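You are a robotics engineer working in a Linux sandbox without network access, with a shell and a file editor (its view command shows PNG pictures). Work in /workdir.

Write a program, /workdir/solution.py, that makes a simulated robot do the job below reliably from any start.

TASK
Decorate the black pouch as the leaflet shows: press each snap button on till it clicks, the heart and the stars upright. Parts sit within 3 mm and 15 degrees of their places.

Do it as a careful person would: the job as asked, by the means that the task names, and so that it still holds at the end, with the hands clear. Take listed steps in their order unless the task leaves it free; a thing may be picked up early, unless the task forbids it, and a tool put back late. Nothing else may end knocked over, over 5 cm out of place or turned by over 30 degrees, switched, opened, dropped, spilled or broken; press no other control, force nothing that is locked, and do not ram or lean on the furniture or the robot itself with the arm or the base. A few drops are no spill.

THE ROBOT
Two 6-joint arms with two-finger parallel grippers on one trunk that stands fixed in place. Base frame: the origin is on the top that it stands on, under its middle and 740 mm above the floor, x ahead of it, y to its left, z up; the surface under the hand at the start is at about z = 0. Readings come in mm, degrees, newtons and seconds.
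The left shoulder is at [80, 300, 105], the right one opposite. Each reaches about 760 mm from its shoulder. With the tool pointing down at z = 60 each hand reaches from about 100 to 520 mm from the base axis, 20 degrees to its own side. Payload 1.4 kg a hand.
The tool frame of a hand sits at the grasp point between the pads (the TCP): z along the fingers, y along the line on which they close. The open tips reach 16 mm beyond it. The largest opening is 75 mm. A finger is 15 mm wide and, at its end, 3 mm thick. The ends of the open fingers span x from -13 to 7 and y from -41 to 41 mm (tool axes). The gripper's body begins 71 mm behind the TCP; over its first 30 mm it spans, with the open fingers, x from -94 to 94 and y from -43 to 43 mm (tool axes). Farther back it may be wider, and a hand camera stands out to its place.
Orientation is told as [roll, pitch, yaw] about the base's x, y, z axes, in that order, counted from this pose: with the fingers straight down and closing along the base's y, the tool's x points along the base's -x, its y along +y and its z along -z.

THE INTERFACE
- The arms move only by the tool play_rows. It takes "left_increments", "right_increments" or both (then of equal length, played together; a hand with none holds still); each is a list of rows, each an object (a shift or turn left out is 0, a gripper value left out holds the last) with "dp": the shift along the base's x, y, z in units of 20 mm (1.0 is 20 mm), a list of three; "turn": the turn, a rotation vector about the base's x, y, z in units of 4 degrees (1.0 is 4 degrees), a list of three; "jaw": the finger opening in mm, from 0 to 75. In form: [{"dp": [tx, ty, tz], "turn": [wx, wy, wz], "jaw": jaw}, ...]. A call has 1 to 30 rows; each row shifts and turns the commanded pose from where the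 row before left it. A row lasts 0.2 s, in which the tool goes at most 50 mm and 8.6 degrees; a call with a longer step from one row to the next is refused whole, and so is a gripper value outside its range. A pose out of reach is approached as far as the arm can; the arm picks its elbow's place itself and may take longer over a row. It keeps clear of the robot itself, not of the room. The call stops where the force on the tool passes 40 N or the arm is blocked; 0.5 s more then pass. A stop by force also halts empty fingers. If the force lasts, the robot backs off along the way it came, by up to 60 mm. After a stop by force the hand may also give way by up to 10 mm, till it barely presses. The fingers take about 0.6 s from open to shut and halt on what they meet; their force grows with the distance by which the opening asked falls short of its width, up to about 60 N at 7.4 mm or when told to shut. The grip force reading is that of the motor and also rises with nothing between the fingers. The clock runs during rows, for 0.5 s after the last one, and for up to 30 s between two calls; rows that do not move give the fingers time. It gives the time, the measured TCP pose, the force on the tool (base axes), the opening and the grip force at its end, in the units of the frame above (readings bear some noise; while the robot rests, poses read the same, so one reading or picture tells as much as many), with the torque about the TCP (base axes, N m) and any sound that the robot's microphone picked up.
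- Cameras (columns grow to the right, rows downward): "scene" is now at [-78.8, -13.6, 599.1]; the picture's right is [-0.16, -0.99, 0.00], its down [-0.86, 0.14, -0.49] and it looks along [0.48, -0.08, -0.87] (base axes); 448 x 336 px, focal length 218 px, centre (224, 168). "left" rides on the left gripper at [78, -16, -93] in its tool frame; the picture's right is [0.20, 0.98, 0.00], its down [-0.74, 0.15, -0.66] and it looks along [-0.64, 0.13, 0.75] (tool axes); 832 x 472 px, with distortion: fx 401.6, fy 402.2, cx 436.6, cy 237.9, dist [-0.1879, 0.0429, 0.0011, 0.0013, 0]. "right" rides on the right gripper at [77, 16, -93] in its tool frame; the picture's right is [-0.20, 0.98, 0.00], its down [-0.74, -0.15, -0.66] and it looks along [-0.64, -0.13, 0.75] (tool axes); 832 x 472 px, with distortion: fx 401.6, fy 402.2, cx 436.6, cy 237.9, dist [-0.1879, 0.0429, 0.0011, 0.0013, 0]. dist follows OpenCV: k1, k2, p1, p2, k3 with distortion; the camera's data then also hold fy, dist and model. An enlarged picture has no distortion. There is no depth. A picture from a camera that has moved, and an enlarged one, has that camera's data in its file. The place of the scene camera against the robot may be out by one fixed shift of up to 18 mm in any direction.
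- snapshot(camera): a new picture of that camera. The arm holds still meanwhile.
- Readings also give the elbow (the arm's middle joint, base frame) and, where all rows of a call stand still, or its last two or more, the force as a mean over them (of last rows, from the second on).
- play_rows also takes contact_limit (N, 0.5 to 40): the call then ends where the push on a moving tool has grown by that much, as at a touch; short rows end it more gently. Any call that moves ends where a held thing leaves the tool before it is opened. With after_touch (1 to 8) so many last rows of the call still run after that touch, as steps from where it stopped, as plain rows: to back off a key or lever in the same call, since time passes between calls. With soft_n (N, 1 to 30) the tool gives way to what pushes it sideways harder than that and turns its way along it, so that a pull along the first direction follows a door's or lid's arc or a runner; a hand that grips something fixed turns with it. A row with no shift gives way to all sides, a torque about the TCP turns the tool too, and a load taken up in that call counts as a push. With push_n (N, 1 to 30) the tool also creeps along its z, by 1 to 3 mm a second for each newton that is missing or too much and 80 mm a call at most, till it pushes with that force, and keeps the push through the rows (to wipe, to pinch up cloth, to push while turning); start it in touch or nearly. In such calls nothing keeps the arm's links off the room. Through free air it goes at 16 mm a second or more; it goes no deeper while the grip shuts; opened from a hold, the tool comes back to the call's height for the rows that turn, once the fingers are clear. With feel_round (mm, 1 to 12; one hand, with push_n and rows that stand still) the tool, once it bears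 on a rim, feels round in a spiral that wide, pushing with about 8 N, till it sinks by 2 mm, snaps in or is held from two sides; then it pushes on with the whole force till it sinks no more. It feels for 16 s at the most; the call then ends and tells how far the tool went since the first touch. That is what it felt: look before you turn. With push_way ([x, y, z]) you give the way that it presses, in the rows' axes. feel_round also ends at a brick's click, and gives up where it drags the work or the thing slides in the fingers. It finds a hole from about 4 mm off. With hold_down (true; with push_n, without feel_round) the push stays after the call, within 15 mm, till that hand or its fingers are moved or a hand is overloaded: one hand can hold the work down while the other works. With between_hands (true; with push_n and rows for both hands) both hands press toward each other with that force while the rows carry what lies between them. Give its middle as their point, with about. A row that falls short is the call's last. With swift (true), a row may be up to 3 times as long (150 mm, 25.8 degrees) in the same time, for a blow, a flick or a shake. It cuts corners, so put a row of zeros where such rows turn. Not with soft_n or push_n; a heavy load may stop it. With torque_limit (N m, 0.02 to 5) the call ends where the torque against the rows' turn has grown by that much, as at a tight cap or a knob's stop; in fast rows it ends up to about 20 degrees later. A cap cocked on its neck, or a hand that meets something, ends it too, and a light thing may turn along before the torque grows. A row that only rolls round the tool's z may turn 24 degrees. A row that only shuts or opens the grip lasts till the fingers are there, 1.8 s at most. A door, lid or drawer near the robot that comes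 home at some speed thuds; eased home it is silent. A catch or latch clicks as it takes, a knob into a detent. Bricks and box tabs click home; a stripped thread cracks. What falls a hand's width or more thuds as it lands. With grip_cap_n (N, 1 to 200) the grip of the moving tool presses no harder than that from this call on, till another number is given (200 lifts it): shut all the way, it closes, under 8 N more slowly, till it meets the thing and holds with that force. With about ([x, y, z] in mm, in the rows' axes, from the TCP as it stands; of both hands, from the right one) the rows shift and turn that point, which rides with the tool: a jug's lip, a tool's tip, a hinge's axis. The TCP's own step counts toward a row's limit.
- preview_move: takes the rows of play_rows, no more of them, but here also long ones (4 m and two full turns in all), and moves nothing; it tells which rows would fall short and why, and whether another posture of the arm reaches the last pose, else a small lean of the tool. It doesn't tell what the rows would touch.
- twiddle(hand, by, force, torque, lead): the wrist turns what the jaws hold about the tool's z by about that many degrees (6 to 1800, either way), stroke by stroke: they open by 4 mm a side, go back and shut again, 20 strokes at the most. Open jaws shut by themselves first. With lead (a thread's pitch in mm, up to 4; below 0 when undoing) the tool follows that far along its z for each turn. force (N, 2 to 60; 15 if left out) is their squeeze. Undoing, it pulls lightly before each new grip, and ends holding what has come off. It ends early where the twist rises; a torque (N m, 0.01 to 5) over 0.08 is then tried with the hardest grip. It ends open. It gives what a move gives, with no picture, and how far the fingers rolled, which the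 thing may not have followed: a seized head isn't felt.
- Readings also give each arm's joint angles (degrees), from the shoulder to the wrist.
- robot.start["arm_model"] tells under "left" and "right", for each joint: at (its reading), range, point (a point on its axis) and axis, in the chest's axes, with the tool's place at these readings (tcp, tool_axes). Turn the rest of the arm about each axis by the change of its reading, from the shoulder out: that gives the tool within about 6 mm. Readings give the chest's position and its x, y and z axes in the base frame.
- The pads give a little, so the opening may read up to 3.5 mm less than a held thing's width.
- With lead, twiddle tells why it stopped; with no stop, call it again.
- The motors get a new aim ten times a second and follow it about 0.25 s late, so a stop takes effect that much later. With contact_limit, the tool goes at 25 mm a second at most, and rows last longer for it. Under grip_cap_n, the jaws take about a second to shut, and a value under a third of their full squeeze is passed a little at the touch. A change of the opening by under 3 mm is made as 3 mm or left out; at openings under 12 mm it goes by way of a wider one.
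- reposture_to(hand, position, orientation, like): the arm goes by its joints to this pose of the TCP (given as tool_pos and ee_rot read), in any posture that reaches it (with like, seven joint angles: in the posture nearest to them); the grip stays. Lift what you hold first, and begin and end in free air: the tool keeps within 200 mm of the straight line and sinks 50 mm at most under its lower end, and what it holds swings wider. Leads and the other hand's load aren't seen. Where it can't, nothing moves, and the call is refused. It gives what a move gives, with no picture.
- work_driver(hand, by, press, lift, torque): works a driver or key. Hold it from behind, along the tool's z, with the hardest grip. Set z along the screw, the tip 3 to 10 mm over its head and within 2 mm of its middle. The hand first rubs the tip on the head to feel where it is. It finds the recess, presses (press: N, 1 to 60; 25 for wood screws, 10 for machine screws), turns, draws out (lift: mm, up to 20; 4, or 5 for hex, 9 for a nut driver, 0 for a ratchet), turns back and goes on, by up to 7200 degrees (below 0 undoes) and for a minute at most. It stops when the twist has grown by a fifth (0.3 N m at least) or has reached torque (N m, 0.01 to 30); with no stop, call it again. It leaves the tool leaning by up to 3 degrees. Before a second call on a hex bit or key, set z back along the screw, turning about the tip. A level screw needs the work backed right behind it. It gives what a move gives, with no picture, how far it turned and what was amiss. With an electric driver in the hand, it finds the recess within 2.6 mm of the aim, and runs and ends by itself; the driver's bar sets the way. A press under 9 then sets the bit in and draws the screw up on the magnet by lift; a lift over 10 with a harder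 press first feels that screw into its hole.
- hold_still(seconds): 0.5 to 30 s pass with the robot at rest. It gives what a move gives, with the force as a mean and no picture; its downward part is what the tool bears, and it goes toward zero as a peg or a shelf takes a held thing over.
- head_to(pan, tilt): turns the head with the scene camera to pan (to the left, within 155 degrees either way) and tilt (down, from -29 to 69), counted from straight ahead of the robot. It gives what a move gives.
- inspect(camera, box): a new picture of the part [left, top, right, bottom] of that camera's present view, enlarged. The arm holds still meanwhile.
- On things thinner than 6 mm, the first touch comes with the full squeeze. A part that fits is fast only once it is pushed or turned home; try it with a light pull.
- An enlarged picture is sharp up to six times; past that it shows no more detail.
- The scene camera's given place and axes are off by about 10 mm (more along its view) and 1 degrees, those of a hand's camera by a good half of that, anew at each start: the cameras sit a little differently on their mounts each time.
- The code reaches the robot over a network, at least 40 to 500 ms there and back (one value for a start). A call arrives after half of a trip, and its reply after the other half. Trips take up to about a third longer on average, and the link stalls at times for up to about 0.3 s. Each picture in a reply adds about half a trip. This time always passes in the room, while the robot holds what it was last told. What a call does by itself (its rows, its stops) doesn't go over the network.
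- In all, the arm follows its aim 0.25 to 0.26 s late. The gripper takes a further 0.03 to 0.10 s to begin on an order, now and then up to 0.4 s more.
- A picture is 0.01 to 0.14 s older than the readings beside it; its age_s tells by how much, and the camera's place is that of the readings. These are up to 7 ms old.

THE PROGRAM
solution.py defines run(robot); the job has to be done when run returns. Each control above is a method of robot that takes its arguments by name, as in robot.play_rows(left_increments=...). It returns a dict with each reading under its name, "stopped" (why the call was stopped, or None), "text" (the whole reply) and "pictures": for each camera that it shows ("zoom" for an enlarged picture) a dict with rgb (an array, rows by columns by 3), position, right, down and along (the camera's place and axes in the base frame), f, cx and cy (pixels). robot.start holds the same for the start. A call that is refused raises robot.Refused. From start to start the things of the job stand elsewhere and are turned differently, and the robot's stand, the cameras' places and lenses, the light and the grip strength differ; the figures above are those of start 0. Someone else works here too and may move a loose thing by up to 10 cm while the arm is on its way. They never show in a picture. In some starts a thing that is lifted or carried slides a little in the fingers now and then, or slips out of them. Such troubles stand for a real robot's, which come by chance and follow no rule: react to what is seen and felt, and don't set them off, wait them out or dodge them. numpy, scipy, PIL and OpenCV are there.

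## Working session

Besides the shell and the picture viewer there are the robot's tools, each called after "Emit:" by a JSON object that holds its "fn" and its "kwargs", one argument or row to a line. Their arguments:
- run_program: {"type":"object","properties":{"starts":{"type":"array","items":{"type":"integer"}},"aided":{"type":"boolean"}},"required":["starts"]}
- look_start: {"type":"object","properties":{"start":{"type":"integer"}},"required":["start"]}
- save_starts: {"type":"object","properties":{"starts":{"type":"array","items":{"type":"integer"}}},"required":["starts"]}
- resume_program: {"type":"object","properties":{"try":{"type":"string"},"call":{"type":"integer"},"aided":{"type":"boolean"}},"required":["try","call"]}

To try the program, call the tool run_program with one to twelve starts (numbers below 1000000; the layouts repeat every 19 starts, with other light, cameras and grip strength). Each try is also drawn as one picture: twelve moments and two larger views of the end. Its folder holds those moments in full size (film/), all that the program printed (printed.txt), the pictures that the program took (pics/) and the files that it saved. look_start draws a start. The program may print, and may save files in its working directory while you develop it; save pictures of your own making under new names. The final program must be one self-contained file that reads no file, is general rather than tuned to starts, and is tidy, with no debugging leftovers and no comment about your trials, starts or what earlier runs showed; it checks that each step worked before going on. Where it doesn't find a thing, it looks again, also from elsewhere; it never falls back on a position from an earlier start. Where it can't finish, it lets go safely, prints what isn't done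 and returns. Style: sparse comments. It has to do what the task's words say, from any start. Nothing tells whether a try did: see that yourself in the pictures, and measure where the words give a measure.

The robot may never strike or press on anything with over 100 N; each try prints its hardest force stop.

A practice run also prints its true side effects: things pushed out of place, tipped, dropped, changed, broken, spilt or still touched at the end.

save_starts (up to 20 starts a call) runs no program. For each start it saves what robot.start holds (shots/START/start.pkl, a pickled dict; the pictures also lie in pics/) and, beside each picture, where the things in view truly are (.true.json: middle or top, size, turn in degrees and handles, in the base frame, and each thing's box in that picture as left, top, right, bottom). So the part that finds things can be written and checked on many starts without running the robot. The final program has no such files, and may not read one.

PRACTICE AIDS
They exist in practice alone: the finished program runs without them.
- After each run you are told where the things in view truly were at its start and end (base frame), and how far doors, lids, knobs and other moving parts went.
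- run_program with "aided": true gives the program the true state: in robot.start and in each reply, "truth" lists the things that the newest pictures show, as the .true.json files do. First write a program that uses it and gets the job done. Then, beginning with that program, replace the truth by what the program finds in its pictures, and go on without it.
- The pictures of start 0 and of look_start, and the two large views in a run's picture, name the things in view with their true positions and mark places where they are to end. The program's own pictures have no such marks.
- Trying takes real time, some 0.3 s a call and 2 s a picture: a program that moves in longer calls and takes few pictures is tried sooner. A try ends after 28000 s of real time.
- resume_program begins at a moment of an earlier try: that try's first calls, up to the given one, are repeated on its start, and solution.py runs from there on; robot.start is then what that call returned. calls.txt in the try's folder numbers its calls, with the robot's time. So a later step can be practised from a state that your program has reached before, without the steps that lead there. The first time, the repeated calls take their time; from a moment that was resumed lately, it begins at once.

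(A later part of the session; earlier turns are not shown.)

```bash
cd /workdir && cat src/a_geom.py src/b_pouch.py
```

```text
"""Press the ten snap buttons on to the pouch, in the leaflet's order."""
import cv2
import numpy as np
from scipy import ndimage
from scipy.optimize import least_squares
from scipy.spatial.transform import Rotation

UP = np.array([0.0, 0.0, 1.0])
SIDE = {"left": 1, "right": -1}


# ---------------------------------------------------------------- poses (4 x 4, mm and degrees)

def frame(rot=None, pos=(0, 0, 0)):
    pose = np.eye(4)
    if rot is not None:
        pose[:3, :3] = rot
    pose[:3, 3] = pos
    return pose


def turn(vector):
    return Rotation.from_rotvec(np.asarray(vector, float), degrees=True).as_matrix()


def turn_of(rot):
    return Rotation.from_matrix(rot[:3, :3]).as_rotvec(degrees=True)


def rx(a):
    c, s = np.cos(np.radians(a)), np.sin(np.radians(a))
    return np.array([[1, 0, 0], [0, c, -s], [0, s, c]])


def ry(a):
    c, s = np.cos(np.radians(a)), np.sin(np.radians(a))
    return np.array([[c, 0, s], [0, 1, 0], [-s, 0, c]])


def rz(a):
    c, s = np.cos(np.radians(a)), np.sin(np.radians(a))
    return np.array([[c, -s, 0], [s, c, 0], [0, 0, 1]])


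def inv(pose):
    return frame(pose[:3, :3].T, -pose[:3, :3].T @ pose[:3, 3])


def apply(pose, points):
    return np.asarray(points, float) @ pose[:3, :3].T + pose[:3, 3]


def nudge(x):
    return frame(turn(x[3:6]), x[:3])


def twist(pose):
    return np.r_[pose[:3, 3], turn_of(pose)]


def shifted(pose, by):
    return frame(pose[:3, :3], pose[:3, 3] + by)


def wrap(a, period=360.0):
    return (a + period / 2) % period - period / 2


def heading(v):
    return np.degrees(np.arctan2(v[1], v[0]))


def norm(v):
    return np.linalg.norm(v, axis=-1)


def unit(v):
    return v / np.maximum(norm(v), 1e-9)[..., None]


def angle(a, b):
    return np.degrees(np.arccos(np.clip(unit(a) @ unit(b), -1, 1)))


def align(a, b):
    """The shortest turn that takes direction a to b."""
    return turn(unit(np.cross(a, b)) * angle(a, b))


def circle(n):
    a = np.arange(n) * 2 * np.pi / n
    return np.c_[np.cos(a), np.sin(a), np.zeros(n)]


# ---------------------------------------------------------------- arm kinematics

DOWN = np.diag([-1.0, 1.0, -1.0])
UPPER, FORE, BEND, WRIST = 264.0, 252.3, 13.77, 74.0
TCP = np.array([44.0, 0.0, 166.3])


def foot(hand):
    return np.array([60.0, 300.0 * SIDE[hand], 0.0])


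def links(hand, q):
    """Shoulder, elbow, wrist, hand root and tool pose; q is azimuth, three pitches, sway and roll."""
    plane = rz(q[0])
    shoulder = foot(hand) + plane @ [20.0, 0, 105.0]
    elbow = shoulder + UPPER * plane @ ry(q[1])[:, 2]
    wrist = elbow + FORE * plane @ ry(q[1] + q[2] - BEND)[:, 2]
    root = wrist + WRIST * plane @ ry(q[1] + q[2] + q[3])[:, 2]
    rot = plane @ ry(q[1] + q[2] + q[3] - 180) @ rx(q[4]) @ rz(q[5]) @ DOWN
    return shoulder, elbow, wrist, root, frame(rot, root + rot @ TCP)


def tool_at(hand, q):
    return links(hand, q)[4]


def joints_for(hand, pose):
    """Joint angles for a tool pose, or None beyond the arm's length."""
    root = pose[:3, 3] - pose[:3, :3] @ TCP - foot(hand)
    azimuth = heading(root)
    m = rz(-azimuth) @ pose[:3, :3] @ DOWN
    pitch = np.degrees(np.arctan2(m[0, 2], m[2, 2]))
    sway = np.degrees(np.arcsin(np.clip(-m[1, 2], -1, 1)))
    roll = np.degrees(np.arctan2(m[1, 0], m[1, 1]))
    out, _, high = rz(-azimuth) @ root + WRIST * ry(pitch)[:, 2] - [20.0, 0, 105.0]
    span = np.hypot(out, high)
    if not 60 < span < UPPER + FORE - 2:
        return None
    inner = np.degrees(np.arccos((UPPER ** 2 + span ** 2 - FORE ** 2) / (2 * UPPER * span)))
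    fold = np.degrees(np.arccos((span ** 2 - UPPER ** 2 - FORE ** 2) / (2 * UPPER * FORE)))
    shoulder, elbow = np.degrees(np.arctan2(out, high)) - inner, fold + BEND
    return np.array([azimuth, shoulder, elbow, pitch + 180 - shoulder - elbow, sway, roll])


# ---------------------------------------------------------------- pictures

class View:
    """A picture; pose is the camera's, as read."""

    def __init__(self, pic):
        self.rgb = np.asarray(pic["rgb"], np.float32)
        self.grey = self.rgb.mean(2)
        axes = np.c_[pic["right"], pic["down"], pic["along"]]
        self.pose = frame(Rotation.from_matrix(axes).as_matrix(), pic["position"])
        self.f = np.array([pic["f"], pic.get("fy", pic["f"])], float)
        self.centre = np.array([pic["cx"], pic["cy"]], float) - 0.5
        self.dist = np.asarray(pic.get("dist", np.zeros(5)), float)
        self.size = np.array(self.grey.shape[::-1])

    def bend(self, x, y):
        k1, k2, p1, p2, k3 = self.dist
        r2 = x * x + y * y
        gain = 1 + r2 * (k1 + r2 * (k2 + r2 * k3))
        return np.stack([x * gain + 2 * p1 * x * y + p2 * (r2 + 2 * x * x),
                         y * gain + 2 * p2 * x * y + p1 * (r2 + 2 * y * y)], -1)

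    def project(self, points):
        """Pixels of points given in the camera's frame."""
        depth = np.maximum(points[..., 2], 1.0)
        return self.bend(points[..., 0] / depth, points[..., 1] / depth) * self.f + self.centre

    def rays(self, pixels):
        goal = (np.asarray(pixels, float) - self.centre) / self.f
        xy = goal.copy()
        for _ in range(25 if self.dist.any() else 0):
            xy += goal - self.bend(xy[..., 0], xy[..., 1])
        return np.concatenate([xy, np.ones_like(xy[..., :1])], -1)

    def shows(self, pixels, margin=2):
        return ((pixels >= margin) & (pixels <= self.size - 1 - margin)).all(-1)

    def sample(self, image, pixels):
        at = np.clip(pixels, -9, 9999).astype(np.float32)
        return cv2.remap(image, at[..., 0], at[..., 1], cv2.INTER_LINEAR, borderMode=cv2.BORDER_REPLICATE)


def on_plane(camera, rays, height):
    """Where rays of a camera meet the plane z = height of the frame that its pose is given in."""
    way = rays @ camera[:3, :3].T
    return camera[:3, 3] + way * ((height - camera[2, 3]) / np.minimum(way[..., 2:], -1e-6))


def grid(middle, half, step, height):
    x = np.arange(-half[0], half[0] + step / 2, step) + middle[0]
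    y = np.arange(-half[1], half[1] + step / 2, step) + middle[1]
    xx, yy = np.meshgrid(x, y)
    return np.dstack([xx, yy, np.full_like(xx, height)])


def peaks(profiles):
    """Place (in samples, between them too) and height of each row's maximum."""
    rows = np.arange(len(profiles))
    best = profiles.argmax(1)
    at = np.clip(best, 1, profiles.shape[1] - 2)
    a, b, c = (profiles[rows, at + k] for k in (-1, 0, 1))
    place = at + np.clip(0.5 * (a - c) / np.minimum(a - 2 * b + c, -1e-6), -1, 1)
    return place, np.where(best == at, b, 0)


def settle(misses, x, spread, sigma, rounds=5):
    """Robust least squares, with x held to zero within spread."""
    spread = np.asarray(spread, float)
    for _ in range(rounds):
        miss = misses(x)
        slope = np.array([misses(x + d) - miss for d in np.eye(len(x)) * 1e-3]).T * 1e3
        w = 1 / np.hypot(sigma, miss / 1.5)
        x = x - np.linalg.lstsq(np.r_[slope * w[:, None], np.diag(1 / spread)], np.r_[miss * w, x / spread], rcond=None)[0]
    return x


def find_edges(view, image, pose, points, normals, reach, least):
    """Where the image falls most steeply along each outline normal, within reach (mm)."""
    local = apply(pose, points)
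    scale = view.f[0] / local[:, 2].mean()
    step = max(0.5, reach * scale / 20)
    gap = max(2, int(round(0.25 * scale / step)))
    across = np.arange(-int(reach * scale / step) - gap - 1, int(reach * scale / step) + gap + 2) * step
    middle = view.project(local)
    pixels = middle[:, None] + across[:, None] * normals[:, None]
    profile = ndimage.gaussian_filter1d(view.sample(image, pixels), gap / 2, axis=1, mode="nearest")
    fall = profile[:, :-2 * gap] - profile[:, 2 * gap:]
    place, height = peaks(fall * (1 - 0.3 * (across[gap:-gap] / across[-gap - 1]) ** 2))
    found = middle + (across[gap] + place * step)[:, None] * normals
    return found, (height > least) & view.shows(found), scale


def fit_outline(view, image, pose, outline, reaches, spread, least, prior=None):
    """Move a thing (posed in the camera's frame) till its outline lies on edges. Gives the share that does."""
    prior = pose if prior is None else prior
    for reach in reaches:
        points, normals = outline(pose)
        if len(points) < 12:
            return pose, 0.0
        found, seen, scale = find_edges(view, image, pose, points, normals, reach, least)
        if seen.sum() < 10:
            return pose, 0.0

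        def misses(x):
            return ((view.project(apply(prior @ nudge(x), points[seen])) - found[seen]) * normals[seen]).sum(1) / scale

        x = settle(misses, twist(inv(prior) @ pose), spread, 0.2 * reach, 3)
        pose = prior @ nudge(x)
    return pose, (np.abs(misses(x)) < max(0.25, 0.8 / scale)).sum() / len(points)


def picture_normals(view, pose, points, along, outward):
    here = view.project(apply(pose, points))
    way = unit(view.project(apply(pose, points + 0.1 * along)) - here)
    normals = np.c_[way[:, 1], -way[:, 0]]
    out = view.project(apply(pose, points + 0.1 * outward)) - here
    return normals * np.where((normals * out).sum(1) < 0, -1, 1)[:, None]


# ---------------------------------------------------------------- the pouch (x right, y up as on the leaflet, z from the table)

RIM, RIM_Z, SOCKET_TOP = 9.05, 17.7, 18.0
SEAM_X, SEAM_Y, SEAM_Z = 98.1, -58.7, 14.3
POUCH_HALF = np.array([105.0, 65.0])


def on_arc(degrees):
    return rz(degrees)[:2, 1] * 78.0 + [0, -30.0]


STEPS = [("heart", (0, 7.0)), ("star", (-28.0, -30.0)), ("star", (28.0, -30.0)),
         ("red", on_arc(75)), ("orange", on_arc(50)), ("yellow", on_arc(25)), ("green", on_arc(0)),
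         ("teal", on_arc(-25)), ("blue", on_arc(-50)), ("purple", on_arc(-75))]
SOCKETS = np.array([[*place, SOCKET_TOP] for _, place in STEPS])


def seam_points():
    ys = np.arange(SEAM_Y + 4, 56, 1.5)
    xs = np.arange(-SEAM_X + 4, SEAM_X - 3, 1.5)
    points = [(s * SEAM_X, y, SEAM_Z) for s in (-1, 1) for y in ys] + [(x, SEAM_Y, SEAM_Z) for x in xs]
    normals = [(s, 0, 0) for s in (-1, 1) for _ in ys] + [(0, -1, 0)] * len(xs)
    return np.array(points), np.array(normals, float)


SEAM, SEAM_OUT = seam_points()


def ring_map(view, camera, points, step):
    """How much each point of a level grid looks like the middle of a socket."""
    pixels = view.project(apply(inv(camera), points))
    level = np.log(view.sample(view.grey, pixels) + 8)
    level = cv2.GaussianBlur(level, (0, 0), 0.6 / step)
    gy, gx = np.gradient(level, step)
    gain = view.shows(pixels) / (np.hypot(gx, gy) + 0.08)
    offsets = grid((0, 0), (16, 16), step, 0)
    r = norm(offsets)
    band = np.exp(-0.5 * ((r - RIM) / 1.0) ** 2)
    kernel = (-unit(offsets) * (band / band.sum())[..., None]).astype(np.float32)
    round_edge = sum(cv2.filter2D((g * gain).astype(np.float32), -1, kernel[..., k]) for k, g in enumerate((gx, gy)))
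    return round_edge


def match_pattern(spots, weights, slack):
    """Best fits of the sockets' pattern to spots: (score, turn and scale, shift), as complex numbers."""
    z = spots[:, 0] + 1j * spots[:, 1]
    w = SOCKETS[:, 0] + 1j * SOCKETS[:, 1]
    i, j = np.triu_indices(len(z), 1)
    a, b = np.nonzero(~np.eye(len(w), dtype=bool))
    scale = (z[i] - z[j])[:, None] / (w[a] - w[b])
    pair, model = np.nonzero(np.abs(np.abs(scale) - 1) < slack)
    scale = scale[pair, model]
    shift = z[i[pair]] - scale * w[a[model]]
    miss = np.abs((scale[:, None] * w + shift[:, None])[..., None] - z)
    score = (weights * np.exp(-0.5 * (miss / 3.5) ** 2)).max(2).sum(1)
    fits = []
    for k in np.argsort(-score):
        if all(abs(shift[k] - s) > 8 or abs(scale[k] - c) > 0.15 for _, c, s in fits):
            fits.append((score[k], scale[k], shift[k]))
            if len(fits) == 4:
                break
    return fits


def pouch_marks(view, camera, bare, reach):
    """Rim and seam points seen near where a camera (posed in the pouch's frame) expects them."""
    ring = circle(32)
    rims = (SOCKETS[bare, None] + ring * RIM + [0, 0, RIM_Z - SOCKET_TOP]).reshape(-1, 3)
    points = np.r_[rims, SEAM]
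    normals = np.r_[np.tile(ring, (len(bare), 1)), SEAM_OUT]
    owner = np.r_[np.repeat(bare, len(ring)), np.full(len(SEAM), -1)].astype(int)
    step = 0.2
    across = np.arange(-reach - 1, reach + 1.01, step)
    pixels = view.project(apply(inv(camera), points[:, None] + across[:, None] * normals[:, None]))
    inside = view.shows(pixels).all(1)
    grey = ndimage.gaussian_filter1d(view.sample(view.grey, pixels), 1.0, axis=1)
    floor = grey[:, -5:].mean(1, keepdims=True) + 10
    rim = (grey[:, 3:-7] - grey[:, 7:-3]) / floor
    seam = (grey[:, 5:-5] - np.maximum(grey[:, :-10], grey[:, 10:])) / floor
    place, height = peaks(np.where(owner[:, None] < 0, seam, rim))
    seen = inside & (height > np.where(owner < 0, 0.35, 0.2))
    found = points + (across[5] + place * step)[:, None] * normals
    return points[seen], normals[seen], apply(inv(camera), found[seen]), owner[seen]


def swayed(camera, x):
    pivot = frame(None, (0, 0, 150.0))
    return camera @ pivot @ nudge(x) @ inv(pivot)


def fit_pouch(view, camera, bare, reaches=(3.0, 2.0, 1.2, 1.0), spread=(6, 6, 6, 2, 2, 2)):
    """Refine a camera's pose in the pouch's frame. Gives a quality, the pose and the share of each rim that fits."""
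    x = np.zeros(6)
    for reach in reaches:
        points, normals, rays, owner = pouch_marks(view, swayed(camera, x), bare, reach)
        if len(points) < 25:
            return 0.0, camera, np.zeros(len(SOCKETS))

        def misses(x):
            return ((on_plane(swayed(camera, x), rays, points[:, 2:]) - points) * normals).sum(1)

        x = settle(misses, x, spread, 0.3 * reach, 4)
    good = owner[np.abs(misses(x)) < 0.45]
    rims = np.bincount(good[good >= 0], minlength=len(SOCKETS)) / 32
    return np.maximum(rims - 0.25, 0).sum() + (good < 0).sum() / 40, swayed(camera, x), rims


def search_pouch(view, camera, middle, half, bare, slack=0.12):
    """Look for the pouch in a part of the table; gives what fit_pouch gives."""
    points = grid(middle, half, 1.0, SOCKET_TOP)
    rings = ring_map(view, camera, points, 1.0)
    top = (rings == ndimage.maximum_filter(rings, 15)) & (rings > 0.12)
    order = np.argsort(-rings[top])[:26]
    spots, weights = points[top][order], rings[top][order]
    best = 0.0, camera, np.zeros(len(SOCKETS))
    if len(spots) < 2:
        return best
    rays = apply(inv(camera), spots)
    for _, scale, shift in match_pattern(spots, weights, slack):
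        guess = inv(frame(rz(np.degrees(np.angle(scale))), (shift.real, shift.imag, 0))) @ camera
        guess[:3, 3] = (guess[:3, 3] - UP * SOCKET_TOP) / abs(scale) + UP * SOCKET_TOP
        x = np.zeros(6)
        for reach in (7, 7, 5):
            apart = norm(on_plane(swayed(guess, x), rays, SOCKET_TOP) - SOCKETS[bare, None])
            near = apart.min(1) < reach
            pairs = rays[apart.argmin(1)[near]], SOCKETS[bare][near]
            x = settle(lambda x: (on_plane(swayed(guess, x), pairs[0], SOCKET_TOP) - pairs[1])[:, :2].ravel(),
                       x, (15, 15, 15, 4, 4, 4), 1.0, 3)
        fit = fit_pouch(view, swayed(guess, x), bare, (3.0, 3.0, 2.0, 1.2, 1.0), (12, 12, 12, 4, 4, 4))
        best = max(best, fit, key=lambda fit: fit[0])
    return best
```

```bash
cd /workdir && cat src/c_finger.py src/d_button.py
```

```text
# ---------------------------------------------------------------- the fingers (x, outward from the pad, z in the tool's frame)

TIP = 16.0
FINGER_END = np.array([(7, 0, 15.05), (7, 2.86, 15.9), (-3.8, 0, 15.05), (-3.8, 2.86, 15.9),
                       (7, 0, 0), (7, 5.6, 0), (-17.6, 0, 0), (-17.6, 5.6, 0)])
FINGER_ROOT = np.array([(7.5, 0, -9), (7.5, 8, -9), (8, 0, -45), (8, 28, -45), (-40, 0, -20), (-40, 12, -20)], float)


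def finger(corners, gap, side):
    return (corners + [0, gap / 2, 0]) * [1, side, 1]


def hull_of(pixels):
    return cv2.convexHull(pixels.astype(np.float32), returnPoints=False)[:, 0]


def finger_outline(view, tool, gap, sides=(-1, 1)):
    points, normals = [], []
    for side in sides:
        corners = finger(FINGER_END, gap, side)
        pixels = view.project(apply(tool, corners))
        hull = hull_of(pixels)
        for a, b in zip(hull, np.roll(hull, -1)):
            if max(corners[a, 2], corners[b, 2]) > 1:
                t = np.linspace(0.25, 0.75, 5) if abs(corners[a, 1] - corners[b, 1]) > 1 > abs(
                    corners[a, 2] - corners[b, 2]) else np.linspace(0.1, 0.9, 14)
                way = unit(pixels[b] - pixels[a])
                out = np.array([way[1], -way[0]])
                points.append(corners[a] + t[:, None] * (corners[b] - corners[a]))
                normals.append(np.tile(out * np.sign(out @ (pixels[a] - pixels.mean(0))), (len(t), 1)))
    return np.concatenate(points), np.concatenate(normals)


def behind_fingers(view, tool, gap, pixels, margin):
    """At which pixels a finger may hide, within margin (pixels), what lies between the pads."""
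    covered = np.zeros(len(pixels), bool)
    for side in (-1, 1):
        if side * inv(tool)[1, 3] < gap / 2 - 4:
            continue
        corners = view.project(apply(tool, finger(np.r_[FINGER_END, FINGER_ROOT], gap, side)))
        hull = corners[hull_of(corners)]
        way = unit(np.roll(hull, -1, 0) - hull)
        out = np.c_[way[:, 1], -way[:, 0]]
        out *= np.sign(((hull - hull.mean(0)) * out).sum(1))[:, None]
        covered |= (((pixels[:, None] - hull) * out).sum(2) < margin).all(1)
    return covered


def fit_fingers(view, tool, gap):
    """The tool's true pose in its camera's frame, from the fingertips against something light."""
    dark = -view.grey / np.percentile(view.grey, 70)
    scale = view.f[0] / norm(tool[:3, 3])
    shifts = grid((0, 0), (14, 14), 0.4, 0)[..., :2].reshape(-1, 1, 2) * scale
    tips, seen = [], []
    for side in (-1, 1):
        points, normals = finger_outline(view, tool, gap, [side])
        pixels = view.project(apply(tool, points)) + shifts
        step = view.sample(dark, pixels - 0.6 * scale * normals) - view.sample(dark, pixels + 0.6 * scale * normals)
        end = points[:, 2] > 15
        step = np.clip(step, -0.4, 0.4)
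        tips.append(finger(FINGER_END[0], gap, side))
        seen.append(view.project(apply(tool, tips[-1])) + shifts[(step.mean(1) + step[:, end].mean(1)).argmax(), 0])
    spread = [5, 5, 5, 0.6, 0.6, 0.6]
    x = settle(lambda x: (view.project(apply(tool @ nudge(x), tips)) - seen).ravel() / scale, np.zeros(6), spread, 0.5, 8)
    return fit_outline(view, dark, tool @ nudge(x), lambda pose: finger_outline(view, pose, gap),
                       (1.5, 1.0, 0.7), spread, 0.08, tool)


# ---------------------------------------------------------------- the buttons (origin at the stud's end, z through the face, y upright)

STUD, HEART_LEAN = 3.0, 18.0
MAT = np.array([0.82, 0.94, 1.0])
COLOURS = {"red": (352, 20, 0.45), "orange": (26, 15, 0.45), "yellow": (47, 14, 0.45), "green": (108, 34, 0.4),
           "teal": (176, 20, 0.52), "blue": (216, 22, 0.55), "purple": (263, 28, 0.36),
           "heart": (332, 20, 0.24), "star": (44, 26, 0.14)}


def hue_map(view, balance):
    hsv = cv2.cvtColor(view.rgb * balance.astype(np.float32), cv2.COLOR_RGB2HSV)
    return hsv[..., 0], hsv[..., 1] * hsv[..., 2] / (hsv[..., 2] + 25), hsv[..., 2]


def colour_map(hues, kind):
    """From 0 to 1: how surely each pixel has a button's colour."""
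    hue, width, least = COLOURS[kind]
    near = np.clip(2.5 * (1.2 - np.abs(wrap(hues[0] - hue)) / width), 0, 1)
    return (near * np.clip(0.5 + (hues[1] / least - 1) * 1.2, 0, 1)).astype(np.float32)


def chroma_map(view, kind):
    """How far each pixel leans toward a button's hue; unlike colour_map it keeps edges in their place."""
    way = np.cos(np.radians(COLOURS[kind][0] - np.array([0, 120, 240])))
    return cv2.GaussianBlur(view.rgb @ way.astype(np.float32), (0, 0), 0.8)


def mat_balance(view):
    """Colour gains that take out a camera's cast, going by the mat."""
    hue, sat, value = hue_map(view, np.ones(3))
    mat = (hue > 150) & (hue < 225) & (sat > 0.06) & (sat < 0.4) & (value > 0.7 * np.percentile(value, 80))
    if mat.mean() < 0.08:
        return np.ones(3)
    gain = MAT / np.median(view.rgb[mat], 0)
    return np.clip(gain / gain.mean(), 0.8, 1.25)


def rings(outline, levels):
    return np.array([outline * [scale, scale, 0] + [0, 0, z] for scale, z in levels])


def ring_axes(ring):
    along = unit(np.roll(ring, -1, 0) - np.roll(ring, 1, 0))
    return along, np.cross(along, UP)


def stack_outline(view, pose, stack):
    """The silhouette of like rings, one over the other."""
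    along, out = ring_axes(stack[0])
    normals = picture_normals(view, pose, stack[len(stack) // 2], along, out)
    level = (view.project(apply(pose, stack)) * normals).sum(-1).argmax(0)
    return stack[level, np.arange(len(level))], normals


class Shape:
    """layers holds (rings, coloured) from the stud up."""

    def __init__(self, layers, period, rim):
        self.layers, self.period = layers, period
        stud = rings(circle(8), [(2.8, 0)])[0]
        self.hull = np.concatenate([stud, *rings(rim, [(1, STUD)]), *(s.reshape(-1, 3) for s, _ in layers)])
        self.middle = np.array([0, 0, 8.0])

    def draw(self, view, pose, low, scale, size):
        canvas = np.zeros((size, size), np.uint8)
        for stack, coloured in self.layers[::1 if inv(pose)[2, 3] > 8 else -1]:
            pixels = np.clip((view.project(apply(pose, stack)) - low) * scale * 16, -3e4, 3e4).astype(np.int32)
            if self.period == 0:
                cv2.fillConvexPoly(canvas, cv2.convexHull(pixels.reshape(-1, 2)), coloured, shift=4)
                continue
            for t in np.linspace(0, 1, 9):
                cv2.fillPoly(canvas, [(pixels[0] * (1 - t) + pixels[-1] * t).astype(np.int32)], coloured, shift=4)
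        return canvas

    def outline(self, view, pose):
        points, normals = stack_outline(view, pose, self.layers[-1][0])
        if self.period:
            scale = 3 * pose[2, 3] / view.f[0]
            low = view.project(apply(pose, self.middle)) - 72 / scale
            beside = (view.project(apply(pose, points)) - low) * scale + 2.5 * normals
            keep = self.smooth & (view.sample(self.draw(view, pose, low, scale, 144), beside[None])[0] == 0)
            return points[keep], normals[keep]
        eye = inv(pose)[:3, 3]
        if eye[2] < 0.2 * norm(eye):
            points, normals = points[:0], normals[:0]
        for ring, way in zip(self.layers[1][0], (-1, 1)):
            along, out = ring_axes(ring)
            near = (out * unit(eye - ring)).sum(1) > 0.2
            if near.any():
                points = np.r_[points, ring[near]]
                normals = np.r_[normals, picture_normals(view, pose, ring[near], along[near], way * UP)]
        return points, normals


def round_shape(band=(4.2, 9.8), dome=(8.9, 12.0, 16.0, 0.7)):
    radius, base, top, power = dome
    cap = [(radius * r, base + (top - base) * (1 - r * r) ** power) for r in (1, .98, .95, .9, .84, .76, .66, .55, .4, .2)]
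    ring = circle(64)
    return Shape([(rings(ring, [(10, STUD), (10, band[0])]), 0), (rings(ring, [(10, band[0]), (10, band[1])]), 1),
                  (rings(ring, [(10, band[1]), (10, base - 1)]), 0), (rings(ring, cap), 1)], 0, ring * 10)


def star_shape(outer=14.2, inner=6.8):
    corners = circle(10) @ rz(90).T * np.tile([outer, inner], 5)[:, None]
    t = np.arange(8)[:, None] / 8
    ring = np.concatenate([a + t * (b - a) for a, b in zip(corners, np.roll(corners, -1, 0))])
    shape = Shape([(rings(ring, [(1, STUD), (1, 13.0)]), 1)], 72, ring)
    shape.smooth = np.arange(80) % 8 > 0
    return shape


def heart_ring(width, height, lift):
    t = np.linspace(0, 2 * np.pi, 2000)
    curve = np.c_[-width * np.sin(t) ** 3, height * (13 * np.cos(t) - 5 * np.cos(2 * t) - 2 * np.cos(3 * t) - np.cos(4 * t)) / 16]
    length = np.r_[0, np.cumsum(norm(np.diff(curve, axis=0)))]
    at = np.arange(80) * length[-1] / 80
    return np.c_[np.interp(at, length, curve[:, 0]), np.interp(at, length, curve[:, 1]) + lift, np.zeros(80)]


def heart_shape(face=(12.3, 12.3, 2.1), levels=((1, 11.5), (1, 13.3), (0.95, 14.0))):
    body = heart_ring(13.6, 13.6, 2.1)
    shape = Shape([(rings(body, [(1, STUD), (1, 11.0)]), 0), (rings(heart_ring(*face), levels), 1)], 360, body)
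    shape.smooth = np.abs(wrap(np.arange(80), 40)) > 2
    return shape


SHAPES = {**dict.fromkeys(COLOURS, round_shape()), "star": star_shape(), "heart": heart_shape()}


def lying_turns(shape, tipped):
    """Ways in which a button may lie on the table."""
    spins = np.arange(0, shape.period or 1, 12)
    if not tipped:
        return [rz(spin) @ rx(-HEART_LEAN * (shape.period == 360)) for spin in spins]
    turns = [lean @ rz(spin) for lean in (np.eye(3), rx(180), *(turn(20 * way) for way in circle(10))) for spin in spins]
    return turns + [rz(a) @ rx(90) @ rz(spin) for a in range(0, 360, 15) for spin in spins[::3 if shape.period > 72 else 1]]


class Blob:
    """A patch of one colour in a picture, to be compared with a shape."""
    SIZE = 72

    def __init__(self, view, mask, depth):
        self.view = view
        self.middle = np.array([columns.mean(), rows.mean()])
        self.scale = self.SIZE / 54 * depth / view.f[0] / norm(view.rays(self.middle))
        self.low = self.middle - self.SIZE / 2 / self.scale
        self.pixels = grid((35.5, 35.5), (35.5, 35.5), 1, 0)[..., :2] / self.scale + self.low
        self.mask = view.sample(mask.astype(np.float32), self.pixels) > 0.5
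        self.hidden = ~view.shows(self.pixels, 0)

    def draw(self, shape, pose):
        return (shape.draw(self.view, pose, self.low, self.scale, self.SIZE) > 0) & ~self.hidden

    def overlap(self, shape, pose):
        drawn = self.draw(shape, pose)
        return (drawn & self.mask).sum() / max(1, (drawn | (self.mask & ~self.hidden)).sum())

    def centred(self, shape, pose):
        """The pose shifted so that the shape's picture has the blob's middle."""
        rows, columns = np.nonzero(self.draw(shape, pose))
        if len(rows) < 10:
            return pose
        off = np.diff(self.view.rays([np.array([columns.mean(), rows.mean()]) / self.scale + self.low, self.middle]), axis=0)[0]
        return shifted(pose, off * pose[2, 3])


def fit_button(view, image, shape, pose, spread, fingers=None, reaches=(1.5, 1.0, 0.6, 0.5), search=3.0):
    """Fit a shape to a chroma map. fingers is the tool in the camera's frame and its opening."""
    about = frame(None, shape.middle)

    def outline(at):
        at = at @ inv(about)
        points, normals = shape.outline(view, at)
        free = np.ones(len(points), bool)
        if fingers:
            free = ~behind_fingers(view, *fingers, view.project(apply(at, points)), 0.8 * view.f[0] / at[2, 3])
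        return points[free] - shape.middle, normals[free]

    pose = pose @ about
    spread = np.r_[spread[:5], spread[5] if shape.period else 0.01]
    points, normals = outline(pose)
    if len(points) < 12:
        return pose @ inv(about), 0.0
    scale = view.f[0] / pose[2, 3]
    shifts = grid((0, 0), (search, search), 0.4, 0).reshape(-1, 1, 3)
    pixels = view.project(apply(pose, points)) + shifts[..., :2] * scale
    steps = view.sample(image, pixels - 0.6 * scale * normals) - view.sample(image, pixels + 0.6 * scale * normals)
    best = (np.sign(steps) * np.sqrt(np.abs(steps))).mean(1).argmax()
    least = max(4.0, 0.08 * np.percentile(steps[best], 80))
    pose, share = fit_outline(view, image, shifted(pose, shifts[best, 0]), outline, reaches, spread, least)
    return pose @ inv(about), share


def measure_button(view, image, mask, shape, camera, floor=0.0, tipped=False):
    """The pose (in the camera's frame) of the button that a mask shows, and how well it fits, up to 1."""
    place = on_plane(camera, view.rays([columns.mean(), rows.mean()]), floor + 10)
    blob = Blob(view, mask, apply(inv(camera), place)[2])
    guesses = []
    for rot in lying_turns(shape, tipped):
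        pose = blob.centred(shape, inv(camera) @ frame(rot, place - rot @ shape.middle))
        guesses.append((blob.overlap(shape, pose), pose))
    fits = []
    for _, pose in sorted(guesses, key=lambda guess: -guess[0])[:5]:
        pose, share = fit_button(view, image, shape, pose, [8, 8, 8, 2, 2, 6], reaches=(3, 2, 1.5, 1, 0.6, 0.5), search=1.6)
        fits.append((0.5 * share + 0.5 * blob.overlap(shape, pose), pose))
    quality, pose = max(fits, key=lambda fit: fit[0])
    return pose, quality


def patches(image, close):
    """Connected patches of a colour map as (mask, middle, area), gaps of close pixels bridged."""
    solid = (image > 0.5).astype(np.uint8)
    size = 2 * int(close / 2) + 1
    joined = cv2.dilate(solid, cv2.getStructuringElement(cv2.MORPH_ELLIPSE, (size, size)))
    count, labels = cv2.connectedComponents(joined)
    labels *= solid
    areas = np.bincount(labels.ravel(), minlength=count)
    for k in 1 + np.argsort(-areas[1:])[:40]:
        if areas[k] > 4:
            mask = labels == k
            yield mask, np.array(np.nonzero(mask)).mean(1)[::-1], areas[k]
```

```bash
cd /workdir && cat src/e_room.py src/f_arm.py dev/dbg.py dev/lib.py dev/e6.py
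```

```text
# ---------------------------------------------------------------- the table, and what the arms must keep clear of

JOINT_RANGE = {"left": np.array([(-173, 148), (-88, 118), (2, 175), (-88, 88), (-88, 88), (-118, 118)]),
               "right": np.array([(-148, 173), (-88, 118), (2, 175), (-88, 88), (-88, 88), (-118, 118)])}
LEAFLET_HALF, LEAFLET_DEPTH, LEAFLET_TOP, LEAFLET_LEAN = 210.0, 193.0, 265.0, np.radians(20)
HAND_BALLS = np.array([(-79, 28, -87, 16), (-79, -28, -87, 16), (-5, 28, -87, 16), (-5, -28, -87, 16),
                       (-44, 0, -108, 38), (-44, 0, -155, 38), (-40, 0, -55, 18)], float)
CELL = 5.0


def bulk(hand, q, gap):
    """Balls that cover the hand and the wrist, as centres and radii; the last two are the fingertips."""
    _, _, wrist, root, tool = links(hand, q)
    balls = np.r_[HAND_BALLS, [(78, -16 * SIDE[hand], -93, 20), (-12, gap / 2 + 6, -35, 18), (-12, -gap / 2 - 6, -35, 18),
                               (0, gap / 2, 8, 9), (0, -gap / 2, 8, 9)]]
    motor = root + 58 * rz(q[0]) @ ry(q[1:4].sum() - 180)[:, 0]
    return np.r_[[wrist, motor], apply(tool, balls[:, :3])], np.r_[45, 35, balls[:, 3]]


def from_rod(points, a, b):
    t = np.clip((points - a) @ (b - a) / ((b - a) @ (b - a)), 0, 1)
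    return norm(points - a - t[:, None] * (b - a))


def self_clearance(hand, q):
    """The room between a hand and the robot's own parts."""
    centres, radii = bulk(hand, q, 45)
    shoulder, elbow = links(hand, q)[:2]
    other = foot(hand) * [1, -1, 1]
    rods = [(foot(hand), shoulder, 66), (shoulder, elbow, 48), (np.zeros(3), 600 * UP, 50), (other, other + 450 * UP, 110)]
    radii[6] += 36
    return min((from_rod(centres, a, b) - radii - r).min() for a, b, r in rods)


def robot_mask(view, joints):
    """The pixels of a scene picture that the arms and the camera's pole may cover."""
    mask = np.zeros(view.grey.shape, np.uint8)
    chains = [[np.zeros(3), 420 * UP]]
    for hand, q in joints.items():
        *parts, tool = links(hand, q)
        chains.append([foot(hand), *parts, apply(tool, (0, 0, -15))])
    for chain in chains:
        for a, b in zip(chain, chain[1:]):
            for point in apply(inv(view.pose), np.linspace(a, b, 12)):
                if point[2] > 80:
                    middle = np.clip(view.project(point), -9999, 9999).astype(int).tolist()
                    cv2.circle(mask, middle, int(62 * view.f[0] / point[2]), 1, -1)
    return mask > 0


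def mat_map(hues):
    hue, sat, value = hues
    tinted = (np.abs(hue - 198) < 26) & (sat > 0.075) & (sat < 0.42)
    return tinted & (value > 0.42 * np.percentile(value[tinted], 75)) if tinted.any() else tinted


class Room:
    """A map of the table from the scene camera, with the leaflet and the wall behind it."""

    def __init__(self):
        self.cells = grid((250, 0), (900, 900), CELL, 0)
        self.mat, self.paper, self.dark = np.zeros((3, *self.cells.shape[:2]), bool)
        self.table = np.ones_like(self.mat)
        self.leaflet = self.wall = None

    def at(self, layer, points):
        index = np.rint((np.asarray(points)[..., :2] - self.cells[0, 0, :2]) / CELL).astype(int)
        index = np.clip(index, 0, len(self.cells) - 1)
        return layer[index[..., 1], index[..., 0]]

    def add(self, view, balance, hidden):
        local = apply(inv(view.pose), self.cells)
        pixels = view.project(local)
        hues = hue_map(view, balance)
        mat = mat_map(hues)
        level = hues[2] / np.median(hues[2][mat]) if mat.any() else np.ones(mat.shape)
        seen = view.shows(pixels) & (local[..., 2] > 50) & (view.sample(hidden.astype(np.float32), pixels) == 0)
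        paper = ~mat & (level > 0.55) & (hues[1] < 0.22)
        for layer, image in ((self.mat, mat), (self.paper, paper), (self.dark, level < 0.42)):
            layer[seen] = view.sample(image.astype(np.float32), pixels)[seen] > 0.5

    def find_bounds(self):
        """Find the mat's outline, then the leaflet's foot within it, then the wall."""
        solid = cv2.morphologyEx(self.mat.astype(np.uint8), cv2.MORPH_OPEN, np.ones((5, 5)))
        count, labels = cv2.connectedComponents(cv2.dilate(solid, np.ones((25, 25))))
        if count < 2:
            return False
        solid = solid * (labels == 1 + np.bincount(labels[solid > 0])[1:].argmax())
        corners = cv2.boxPoints(cv2.minAreaRect(cv2.findNonZero(solid.astype(np.uint8))))
        self.table = cv2.fillConvexPoly(np.zeros_like(solid, np.uint8), np.rint(corners).astype(np.int32), 1) > 0
        inner = ndimage.distance_transform_edt(self.table) * CELL > 70
        level = (self.paper * 1.0 - self.mat).astype(np.float32)
        best = 0.2, None
        for way in np.arange(-90, 90.1, 1.5):
            across = rz(way)
            points = grid((450, 0), (350, 800), CELL, 0) @ across.T
            strip = cv2.blur(self.at(level, points), (3, int(2 * LEAFLET_HALF / CELL) + 1))
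            step = (np.roll(strip, -2, 1) - np.roll(strip, 2, 1)) / 2 * self.at(inner, points)
            k = np.unravel_index(step[:, 3:-3].argmax(), step[:, 3:-3].shape)
            if step[:, 3:-3][k] > best[0]:
                best = step[:, 3:-3][k], frame(across, points[:, 3:-3][k])
        if best[1] is None:
            return False
        self.leaflet = best[1]
        corners = np.c_[corners * CELL + self.cells[0, 0, :2], np.zeros(4)]
        sides = unit(corners - np.roll(corners, 1, 0))
        back = sides[(sides @ self.leaflet[:3, 0]).argmax()]
        self.wall = back, max((corners @ back).max(), self.leaflet[:3, 3] @ back + 150)
        return True

    def clearance(self, centres, radii):
        if self.leaflet is None:
            return np.inf
        x, y, z = apply(inv(self.leaflet), centres).T
        face = (np.abs(x - LEAFLET_DEPTH / 2) - LEAFLET_DEPTH / 2) * np.cos(LEAFLET_LEAN) + z * np.sin(LEAFLET_LEAN)
        gaps = np.c_[face, np.abs(y) - LEAFLET_HALF - 10, z - LEAFLET_TOP]
        leaflet = norm(np.maximum(gaps, 0)) + np.minimum(gaps.max(1), 0)
        return (np.minimum(leaflet, self.wall[1] - centres @ self.wall[0]) - radii).min()

    def open_table(self, place):
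        """Whether a place that a camera sees is on the table and not a picture on the leaflet."""
        if self.leaflet is None:
            return True
        x, y, _ = apply(inv(self.leaflet), place)
        return self.at(self.table, place) and not (x > 0 and abs(y) < LEAFLET_HALF + 5 + 0.45 * x)

    def elbow_room(self, place):
        """How far the bare mat reaches all round a place."""
        return self.at(ndimage.distance_transform_edt(self.mat & self.table) * CELL, place)

    def dark_places(self):
        """Where the pouch may be, the likeliest first."""
        share = cv2.blur((self.dark & self.table).astype(np.float32), (21, 21))
        share = cv2.GaussianBlur(share, (0, 0), 5)
        top = (share == ndimage.maximum_filter(share, 25)) & (share > 0.25)
        return [place for place in self.cells[top][np.argsort(-share[top])] if self.open_table(place)][:4]

# ---------------------------------------------------------------- an arm with its camera

def stance_of(hand, pose):
    """Azimuth and radius of the hand's root, height of the TCP, pitch, sway and roll."""
    q = joints_for(hand, pose)
    root = pose[:3, 3] - pose[:3, :3] @ TCP - foot(hand)
    return np.array([q[0], norm(root[:2]), pose[2, 3], q[1:4].sum() - 180, q[4], q[5]])


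def stance_pose(hand, stance):
    azimuth, radius, height, pitch, sway, roll = stance
    rot = rz(azimuth) @ ry(pitch) @ rx(sway) @ rz(roll) @ DOWN
    place = foot(hand) + rz(azimuth)[:, 0] * radius + rot @ TCP
    return frame(rot, (*place[:2], height))


def between(a, b, t):
    return frame(turn(t * turn_of(b @ inv(a))) @ a[:3, :3], a[:3, 3] + t * (b[:3, 3] - a[:3, 3]))


def rows_along(poses):
    return [{"dp": ((b[:3, 3] - a[:3, 3]) / 20).tolist(), "turn": (turn_of(b @ inv(a)) / 4).tolist()}
            for a, b in zip(poses, poses[1:])]


class Arm:
    """Poses are true ones unless named read; the joints' errors are learnt from what the camera sees."""

    def __init__(self, link, hand):
        self.link, self.hand = link, hand
        self.offsets = np.zeros(6)
        self.sights = []
        view = View(link.robot.start["pictures"][hand])
        self.eye = self.eye_read = inv(self.read()) @ view.pose
        self.balance = mat_balance(view)

    def reading(self, name):
        return self.link.state[f"{self.hand}_{name}"]

    def read(self):
        rot = Rotation.from_euler("xyz", self.reading("ee_rot"), degrees=True).as_matrix()
        return frame(rot @ DOWN, self.reading("tool_pos"))

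    def corrected(self, pose, offsets):
        q = joints_for(self.hand, pose)
        return pose if q is None else tool_at(self.hand, q + offsets)

    def pose(self):
        return self.corrected(self.read(), self.offsets)

    def aim(self, pose):
        return self.corrected(pose, -self.offsets)

    def camera(self, view):
        return self.corrected(view.pose @ inv(self.eye_read), self.offsets) @ self.eye

    def fingers(self):
        return inv(self.eye), self.reading("finger_gap")

    def learn(self, view, thing, key, height, flat):
        """Note a thing's pose in the camera's frame; things with the same key haven't moved."""
        q = joints_for(self.hand, view.pose @ inv(self.eye_read))
        self.sights = self.sights[-39:] + [(q, self.eye @ thing, key, height, flat)]

        def misses(offsets):
            out, first = [], {}
            for q, held, key, height, flat in self.sights:
                pose = tool_at(self.hand, q + offsets) @ held
                before = first.setdefault(key, pose)
                out += [pose[2, 3] - height, *(pose - before)[:2, 3]]
                if flat:
                    out += [*(pose[:2, 2] * 130), (pose[:3, 0] @ before[:3, 1]) * 130]
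            return np.array(out)

        self.offsets = settle(misses, self.offsets, [1.5, 2, 2, 2, 2, 2], 1.2, 3)

    def play(self, rows, **options):
        """Play rows; False if they fell short."""
        for k in range(0, len(rows), 30):
            reply = self.link.call("play_rows", **{f"{self.hand}_increments": rows[k:k + 30]}, **options)
            if reply["stopped"] or "out of reach" in reply["text"]:
                return False
        return True

    def follow(self, path, step, jaw=None, rest=1, **options):
        """Go along path(t), t from 0 to 1, easing in and out, in rows of about step mm."""
        marks = [path(t) for t in np.linspace(0, 1, 13)]
        size = max(max(norm(b[:3, 3] - a[:3, 3]) / step, norm(turn_of(b @ inv(a))) / 7.5) for a, b in zip(marks, marks[1:]))
        count = max(1, int(np.ceil(12 * size)))
        weights = np.r_[0.4, np.ones(count), 0.4] if count > 2 else np.ones(count)
        poses = [self.read()] + [self.aim(path(t)) for t in np.cumsum(weights) / weights.sum()]
        rows = rows_along(poses) + [{} for _ in range(rest)]
        if jaw is not None:
            rows[0]["jaw"] = float(jaw)
        return self.play(rows, **options)

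    def glide(self, goal, step=20.0, **options):
        start = self.pose()
        return self.follow(lambda t: between(start, goal, t), step, **options)

    def swing(self, goal, step=35.0, **options):
        a, b = stance_of(self.hand, self.pose()), stance_of(self.hand, goal)
        return self.follow(lambda t: stance_pose(self.hand, a + t * (b - a)), step, **options)

    def jaw(self, opening, **options):
        self.play([{"jaw": float(opening)}, {}], **options)

    def look(self):
        return self.link.picture("snapshot", self.hand)

    def zoom(self, wide, point, half):
        """An enlarged picture round a point in the camera's frame, half mm high to each side."""
        size = np.array([wide.size[0] / wide.size[1], 1]) * max(half * wide.f[0] / point[2], wide.size[1] / 12)
        size *= min(1, (wide.size[1] - 2) / 2 / size[1])
        middle = np.clip(wide.project(point), size, wide.size - size)
        return self.link.picture("inspect", self.hand, box=[int(v) for v in np.r_[middle - size, middle + size]])


class Link:
    """The robot and its latest readings."""

    def __init__(self, robot):
        self.robot, self.state = robot, robot.start

    def call(self, control, **arguments):
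        self.state = getattr(self.robot, control)(**arguments)
        return self.state

    def picture(self, control, camera, **arguments):
        pictures = getattr(self.robot, control)(camera=camera, **arguments)["pictures"]
        return View(pictures["zoom" if control == "inspect" else camera])


import pickle,time
np.set_printoptions(precision=2, suppress=True, linewidth=200)
LOG=[]
class Spy:
    def __init__(s,robot): s._r=robot; s.start=robot.start; s.Refused=robot.Refused; s.truth=robot.start.get('truth',[]); s.n=0; LOG.append(('start',{},robot.start))
    def __getattr__(s,name):
        def f(**k):
            r=getattr(s._r,name)(**k); s.n+=1
            LOG.append((name,k,r))
            if r.get('truth'): s.truth=r['truth']
            return r
        return f
def note(tag,**k): LOG.append(('note:'+tag,k,{}))
def dump(): pickle.dump(LOG,open('log.pkl','wb'))
def extra(r): return [l for l in r['text'].split('\n') if not l.startswith(('left_','right_','left joints','right joints','time','chest','head'))]
import pickle,glob,sys,time,json
for f in sorted(glob.glob('src/[a-w]_*.py')): exec(open(f).read())
np.set_printoptions(precision=2, suppress=True, linewidth=200)
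def read_pose(r,h): return frame(Rotation.from_euler('xyz',r[h+'_ee_rot'],degrees=True).as_matrix()@DOWN,r[h+'_tool_pos'])
def notes(run,tag):
    L=pickle.load(open(run+'/log.pkl','rb')); pics=[]
    for n,k,r in L:
        if r.get('pictures') and n!='start': pics.append(list(r['pictures'].values())[0])
        if n=='note:'+tag: yield k,pics[-3:]
def overlay(v,pts,size=320,centre=None,half=None,text=''):
    px=v.project(pts); c=(px.max(0)+px.min(0))/2 if centre is None else centre; half=half or np.ptp(px,axis=0).max()*.65
    s=size/2/half; M=np.array([[s,0,size/2-s*c[0]],[0,s,size/2-s*c[1]]])
    im=cv2.warpAffine(v.rgb[...,::-1].astype(np.uint8),M,(size,size),flags=cv2.INTER_LINEAR)
    for a in px*s+M[:,2]: cv2.circle(im,tuple((a*16).round().astype(int).tolist()),14,(0,255,0) if 'star' in text or 'red' in text or 'heart' in text else (0,0,255),-1,cv2.LINE_AA,4)
    cv2.putText(im,text,(2,12),0,.42,(255,255,255),3); cv2.putText(im,text,(2,12),0,.42,(0,0,0),1); return im
def sheet(ims,cols,out='pics/a.png'):
    ims=list(ims)+[np.zeros_like(ims[0])]*(-len(ims)%cols)
    cv2.imwrite(out,np.vstack([np.hstack(ims[i:i+cols]) for i in range(0,len(ims),cols)]))
def home_in(arm, goal, near=0.3, tries=4):
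    for k in range(tries):
        here=arm.pose()
        if norm(here[:3,3]-goal[:3,3])<near and norm(turn_of(goal@inv(here)))<0.5: break
        arm.glide(goal,rest=1)
def see(arm,P,kinds):
    w=arm.look(); z=arm.zoom(w,apply(inv(arm.camera(w)),P),24); hues=hue_map(z,arm.balance); best=None
    for kind in kinds:
        im=colour_map(hues,kind)
        for m,c,a in patches(im,25):
            if best is None or a>best[0]: best=(a,kind,im,m)
            break
    a,kind,im,m=best
    pose,q=measure_button(z,chroma_map(z,kind),m,SHAPES[kind],arm.camera(z))
    note('fit',kind=kind,pose=pose,q=q,balance=arm.balance,cam=arm.camera(z),h=arm.hand,fingers=None)
    return kind,z,pose,q
def inhand(arm,w,kind,held,spread=(3,3,3,10,10,10),search=4):
    z=arm.zoom(w,apply(inv(arm.eye)@held,(0,0,8)),22)
    pose,q=fit_button(z,chroma_map(z,kind),SHAPES[kind],inv(arm.eye)@held,spread,arm.fingers(),reaches=(2.5,2,1.5,1,.6,.5),search=search); note('fit',kind=kind,pose=pose,q=q,balance=arm.balance,cam=arm.camera(z),h=arm.hand,fingers=arm.fingers())
    print('  inhand %.2f'%q,twist(inv(held)@arm.eye@pose)); return arm.eye@pose
def run(robot):
    robot=Spy(robot); link=Link(robot)
    T=robot.truth; h='right'
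    def near(name,p): return np.array(min([t for t in T if t['name'].startswith(name)],key=lambda t:norm(np.array(t['centre'][:2])-p))['centre'])
    def st(tag): print(' ',tag,link.state['time'],arm.pose()[:3,3].round(1),'F',arm.reading('wrist_force'),'gap',arm.reading('finger_gap'),extra(link.state))
    try:
        arm=Arm(link,h)
        arm.swing(stance_pose(h,[0,260,70,0,0,0]))
        w=arm.look(); z=arm.zoom(w,inv(arm.eye)[:3,3]+inv(arm.eye)[:3,2]*8,32)
        tool,q=fit_fingers(z,inv(arm.eye_read),arm.reading('finger_gap')); arm.eye=inv(tool)
        c=near('leather',[0,0]); az=heading(c-foot(h))
        bare=list(range(10)); pouch=frame(None,c)
        for roll in (-40,40,0):
            arm.swing(frame(rz(az+roll)@DOWN,c*[1,1,0]+[0,0,70]+rz(az+roll)[:,0]*10)); w=arm.look()
            q,cam,rims=search_pouch(w,arm.camera(w),c[:2],(150,150),bare); arm.learn(w,inv(cam),'pouch',0,True); pouch=arm.camera(w)@inv(cam)
        for n,(name,p,off) in enumerate((('round',(209,-152),0),('heart',(423,-228),0),('round',(416,-150),2.5),('star',(411,-7),0),('round',(411,-58),1.5))):
            P=near(name,p)+(pouch[:3,3]-c)*[1,1,0]; az=heading(P-foot(h)); R=rz(az)@DOWN
            arm.swing(frame(R,P*[1,1,0]+[0,0,50]-R[:,0]*5),jaw=45)
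            kinds=list(COLOURS)[:7] if name=='round' else [name]
            kind,z,pose,q=see(arm,P,kinds); B=arm.camera(z)@pose; k=[s[0] for s in STEPS].index(kind); S=frame(None,SOCKETS[k])
            print(kind,round(q,2),twist(B))
            if name=='round': G=frame(R,B[:3,3]+UP*20+R[:,0]*-1)
            else:
                if name=='heart': opts=[(0,frame(rz(a)@DOWN,(0,5,20))) for a in (90,-90)]
                else: opts=[(s,rz(s)) for s in range(0,360,72)]; opts=[(s,frame(rz(a)@DOWN,(0,0,20))) for s in range(0,360,72) for a in (0,180)]
                def cost(o):
                    a,b=joints_for(h,B@frame(rz(o[0]))@o[1]),joints_for(h,pouch@S@o[1]); return 999 if a is None or b is None else max(abs(a[5]),abs(b[5]))
                o=min(opts,key=cost); print(' roll',cost(o)); B=B@frame(rz(o[0])); G=B@o[1]
                if cost(o)>116: S=S@frame(rz(25))
            rel=inv(B)@G
            arm.glide(G@frame(None,(0,0,-18)),jaw=SHAPES[kind].period and 42 or 34)
            for up in (4,0,0):
                w=arm.look(); held=inhand(arm,w,kind,inv(arm.pose())@B,(3,3,3,1.5,1.5,3)); B=arm.pose()@held
                home_in(arm,B@rel@frame(None,(0,0,-up)))
            arm.jaw(0); st('shut')
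            arm.glide(shifted(arm.pose(),UP*30))
            held=inhand(arm,arm.look(),kind,inv(rel))
            if name=='round':
                az=heading(apply(pouch,SOCKETS[k])-foot(h)); R=rz(az)@DOWN; R=align(R@held[:3,2],UP)@R
                S[:3,:3]=pouch[:3,:3].T@R@held[:3,:3]
            arm.swing(shifted(pouch@S@inv(held),UP*30))
            for up in (10,3):
                w=arm.look(); q,cam,rims=fit_pouch(w,inv(pouch)@arm.camera(w),bare)
                if q<2.5: q,cam,rims=search_pouch(w,arm.camera(w),pouch[:2,3],(130,130),bare)
                arm.learn(w,inv(cam),'pouch',0,True); pouch=arm.camera(w)@inv(cam)
                home_in(arm,shifted(pouch@S@inv(held),UP*up+[off,0,0]))
            def rel_now(tag):
                w=arm.look(); q,cam,rims=fit_pouch(w,inv(pouch)@arm.camera(w),bare); now=inhand(arm,w,kind,held,search=2); print('  rel',tag,round(q,1),twist(inv(S)@cam@inv(arm.eye)@held),twist(inv(S)@cam@inv(arm.eye)@now)[:3])
            rel_now('hover'); st('hover')
            if off: arm.play([{}]*3,push_n=20,push_way=[0,0,-1],feel_round=4)
            else: arm.play([{}]*10,push_n=20,push_way=[0,0,-1])
            st('push'); rel_now('push')
            arm.play([{'dp':[0,0,.05]}]*3+[{}]*2); st('unload')
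            arm.jaw(arm.reading('finger_gap')+10); st('open')
            arm.glide(shifted(arm.pose(),UP*25)); bare.remove(k)
            w=arm.look(); q,cam,rims=fit_pouch(w,inv(pouch)@arm.camera(w),bare); z=arm.zoom(w,apply(inv(cam),SOCKETS[k]),22)
            pose,q=fit_button(z,chroma_map(z,kind),SHAPES[kind],inv(cam)@shifted(S,-UP*3),[3,3,3,6,6,6]); print('  seated',round(q,2),twist(inv(S)@cam@pose))
    finally: dump()
```

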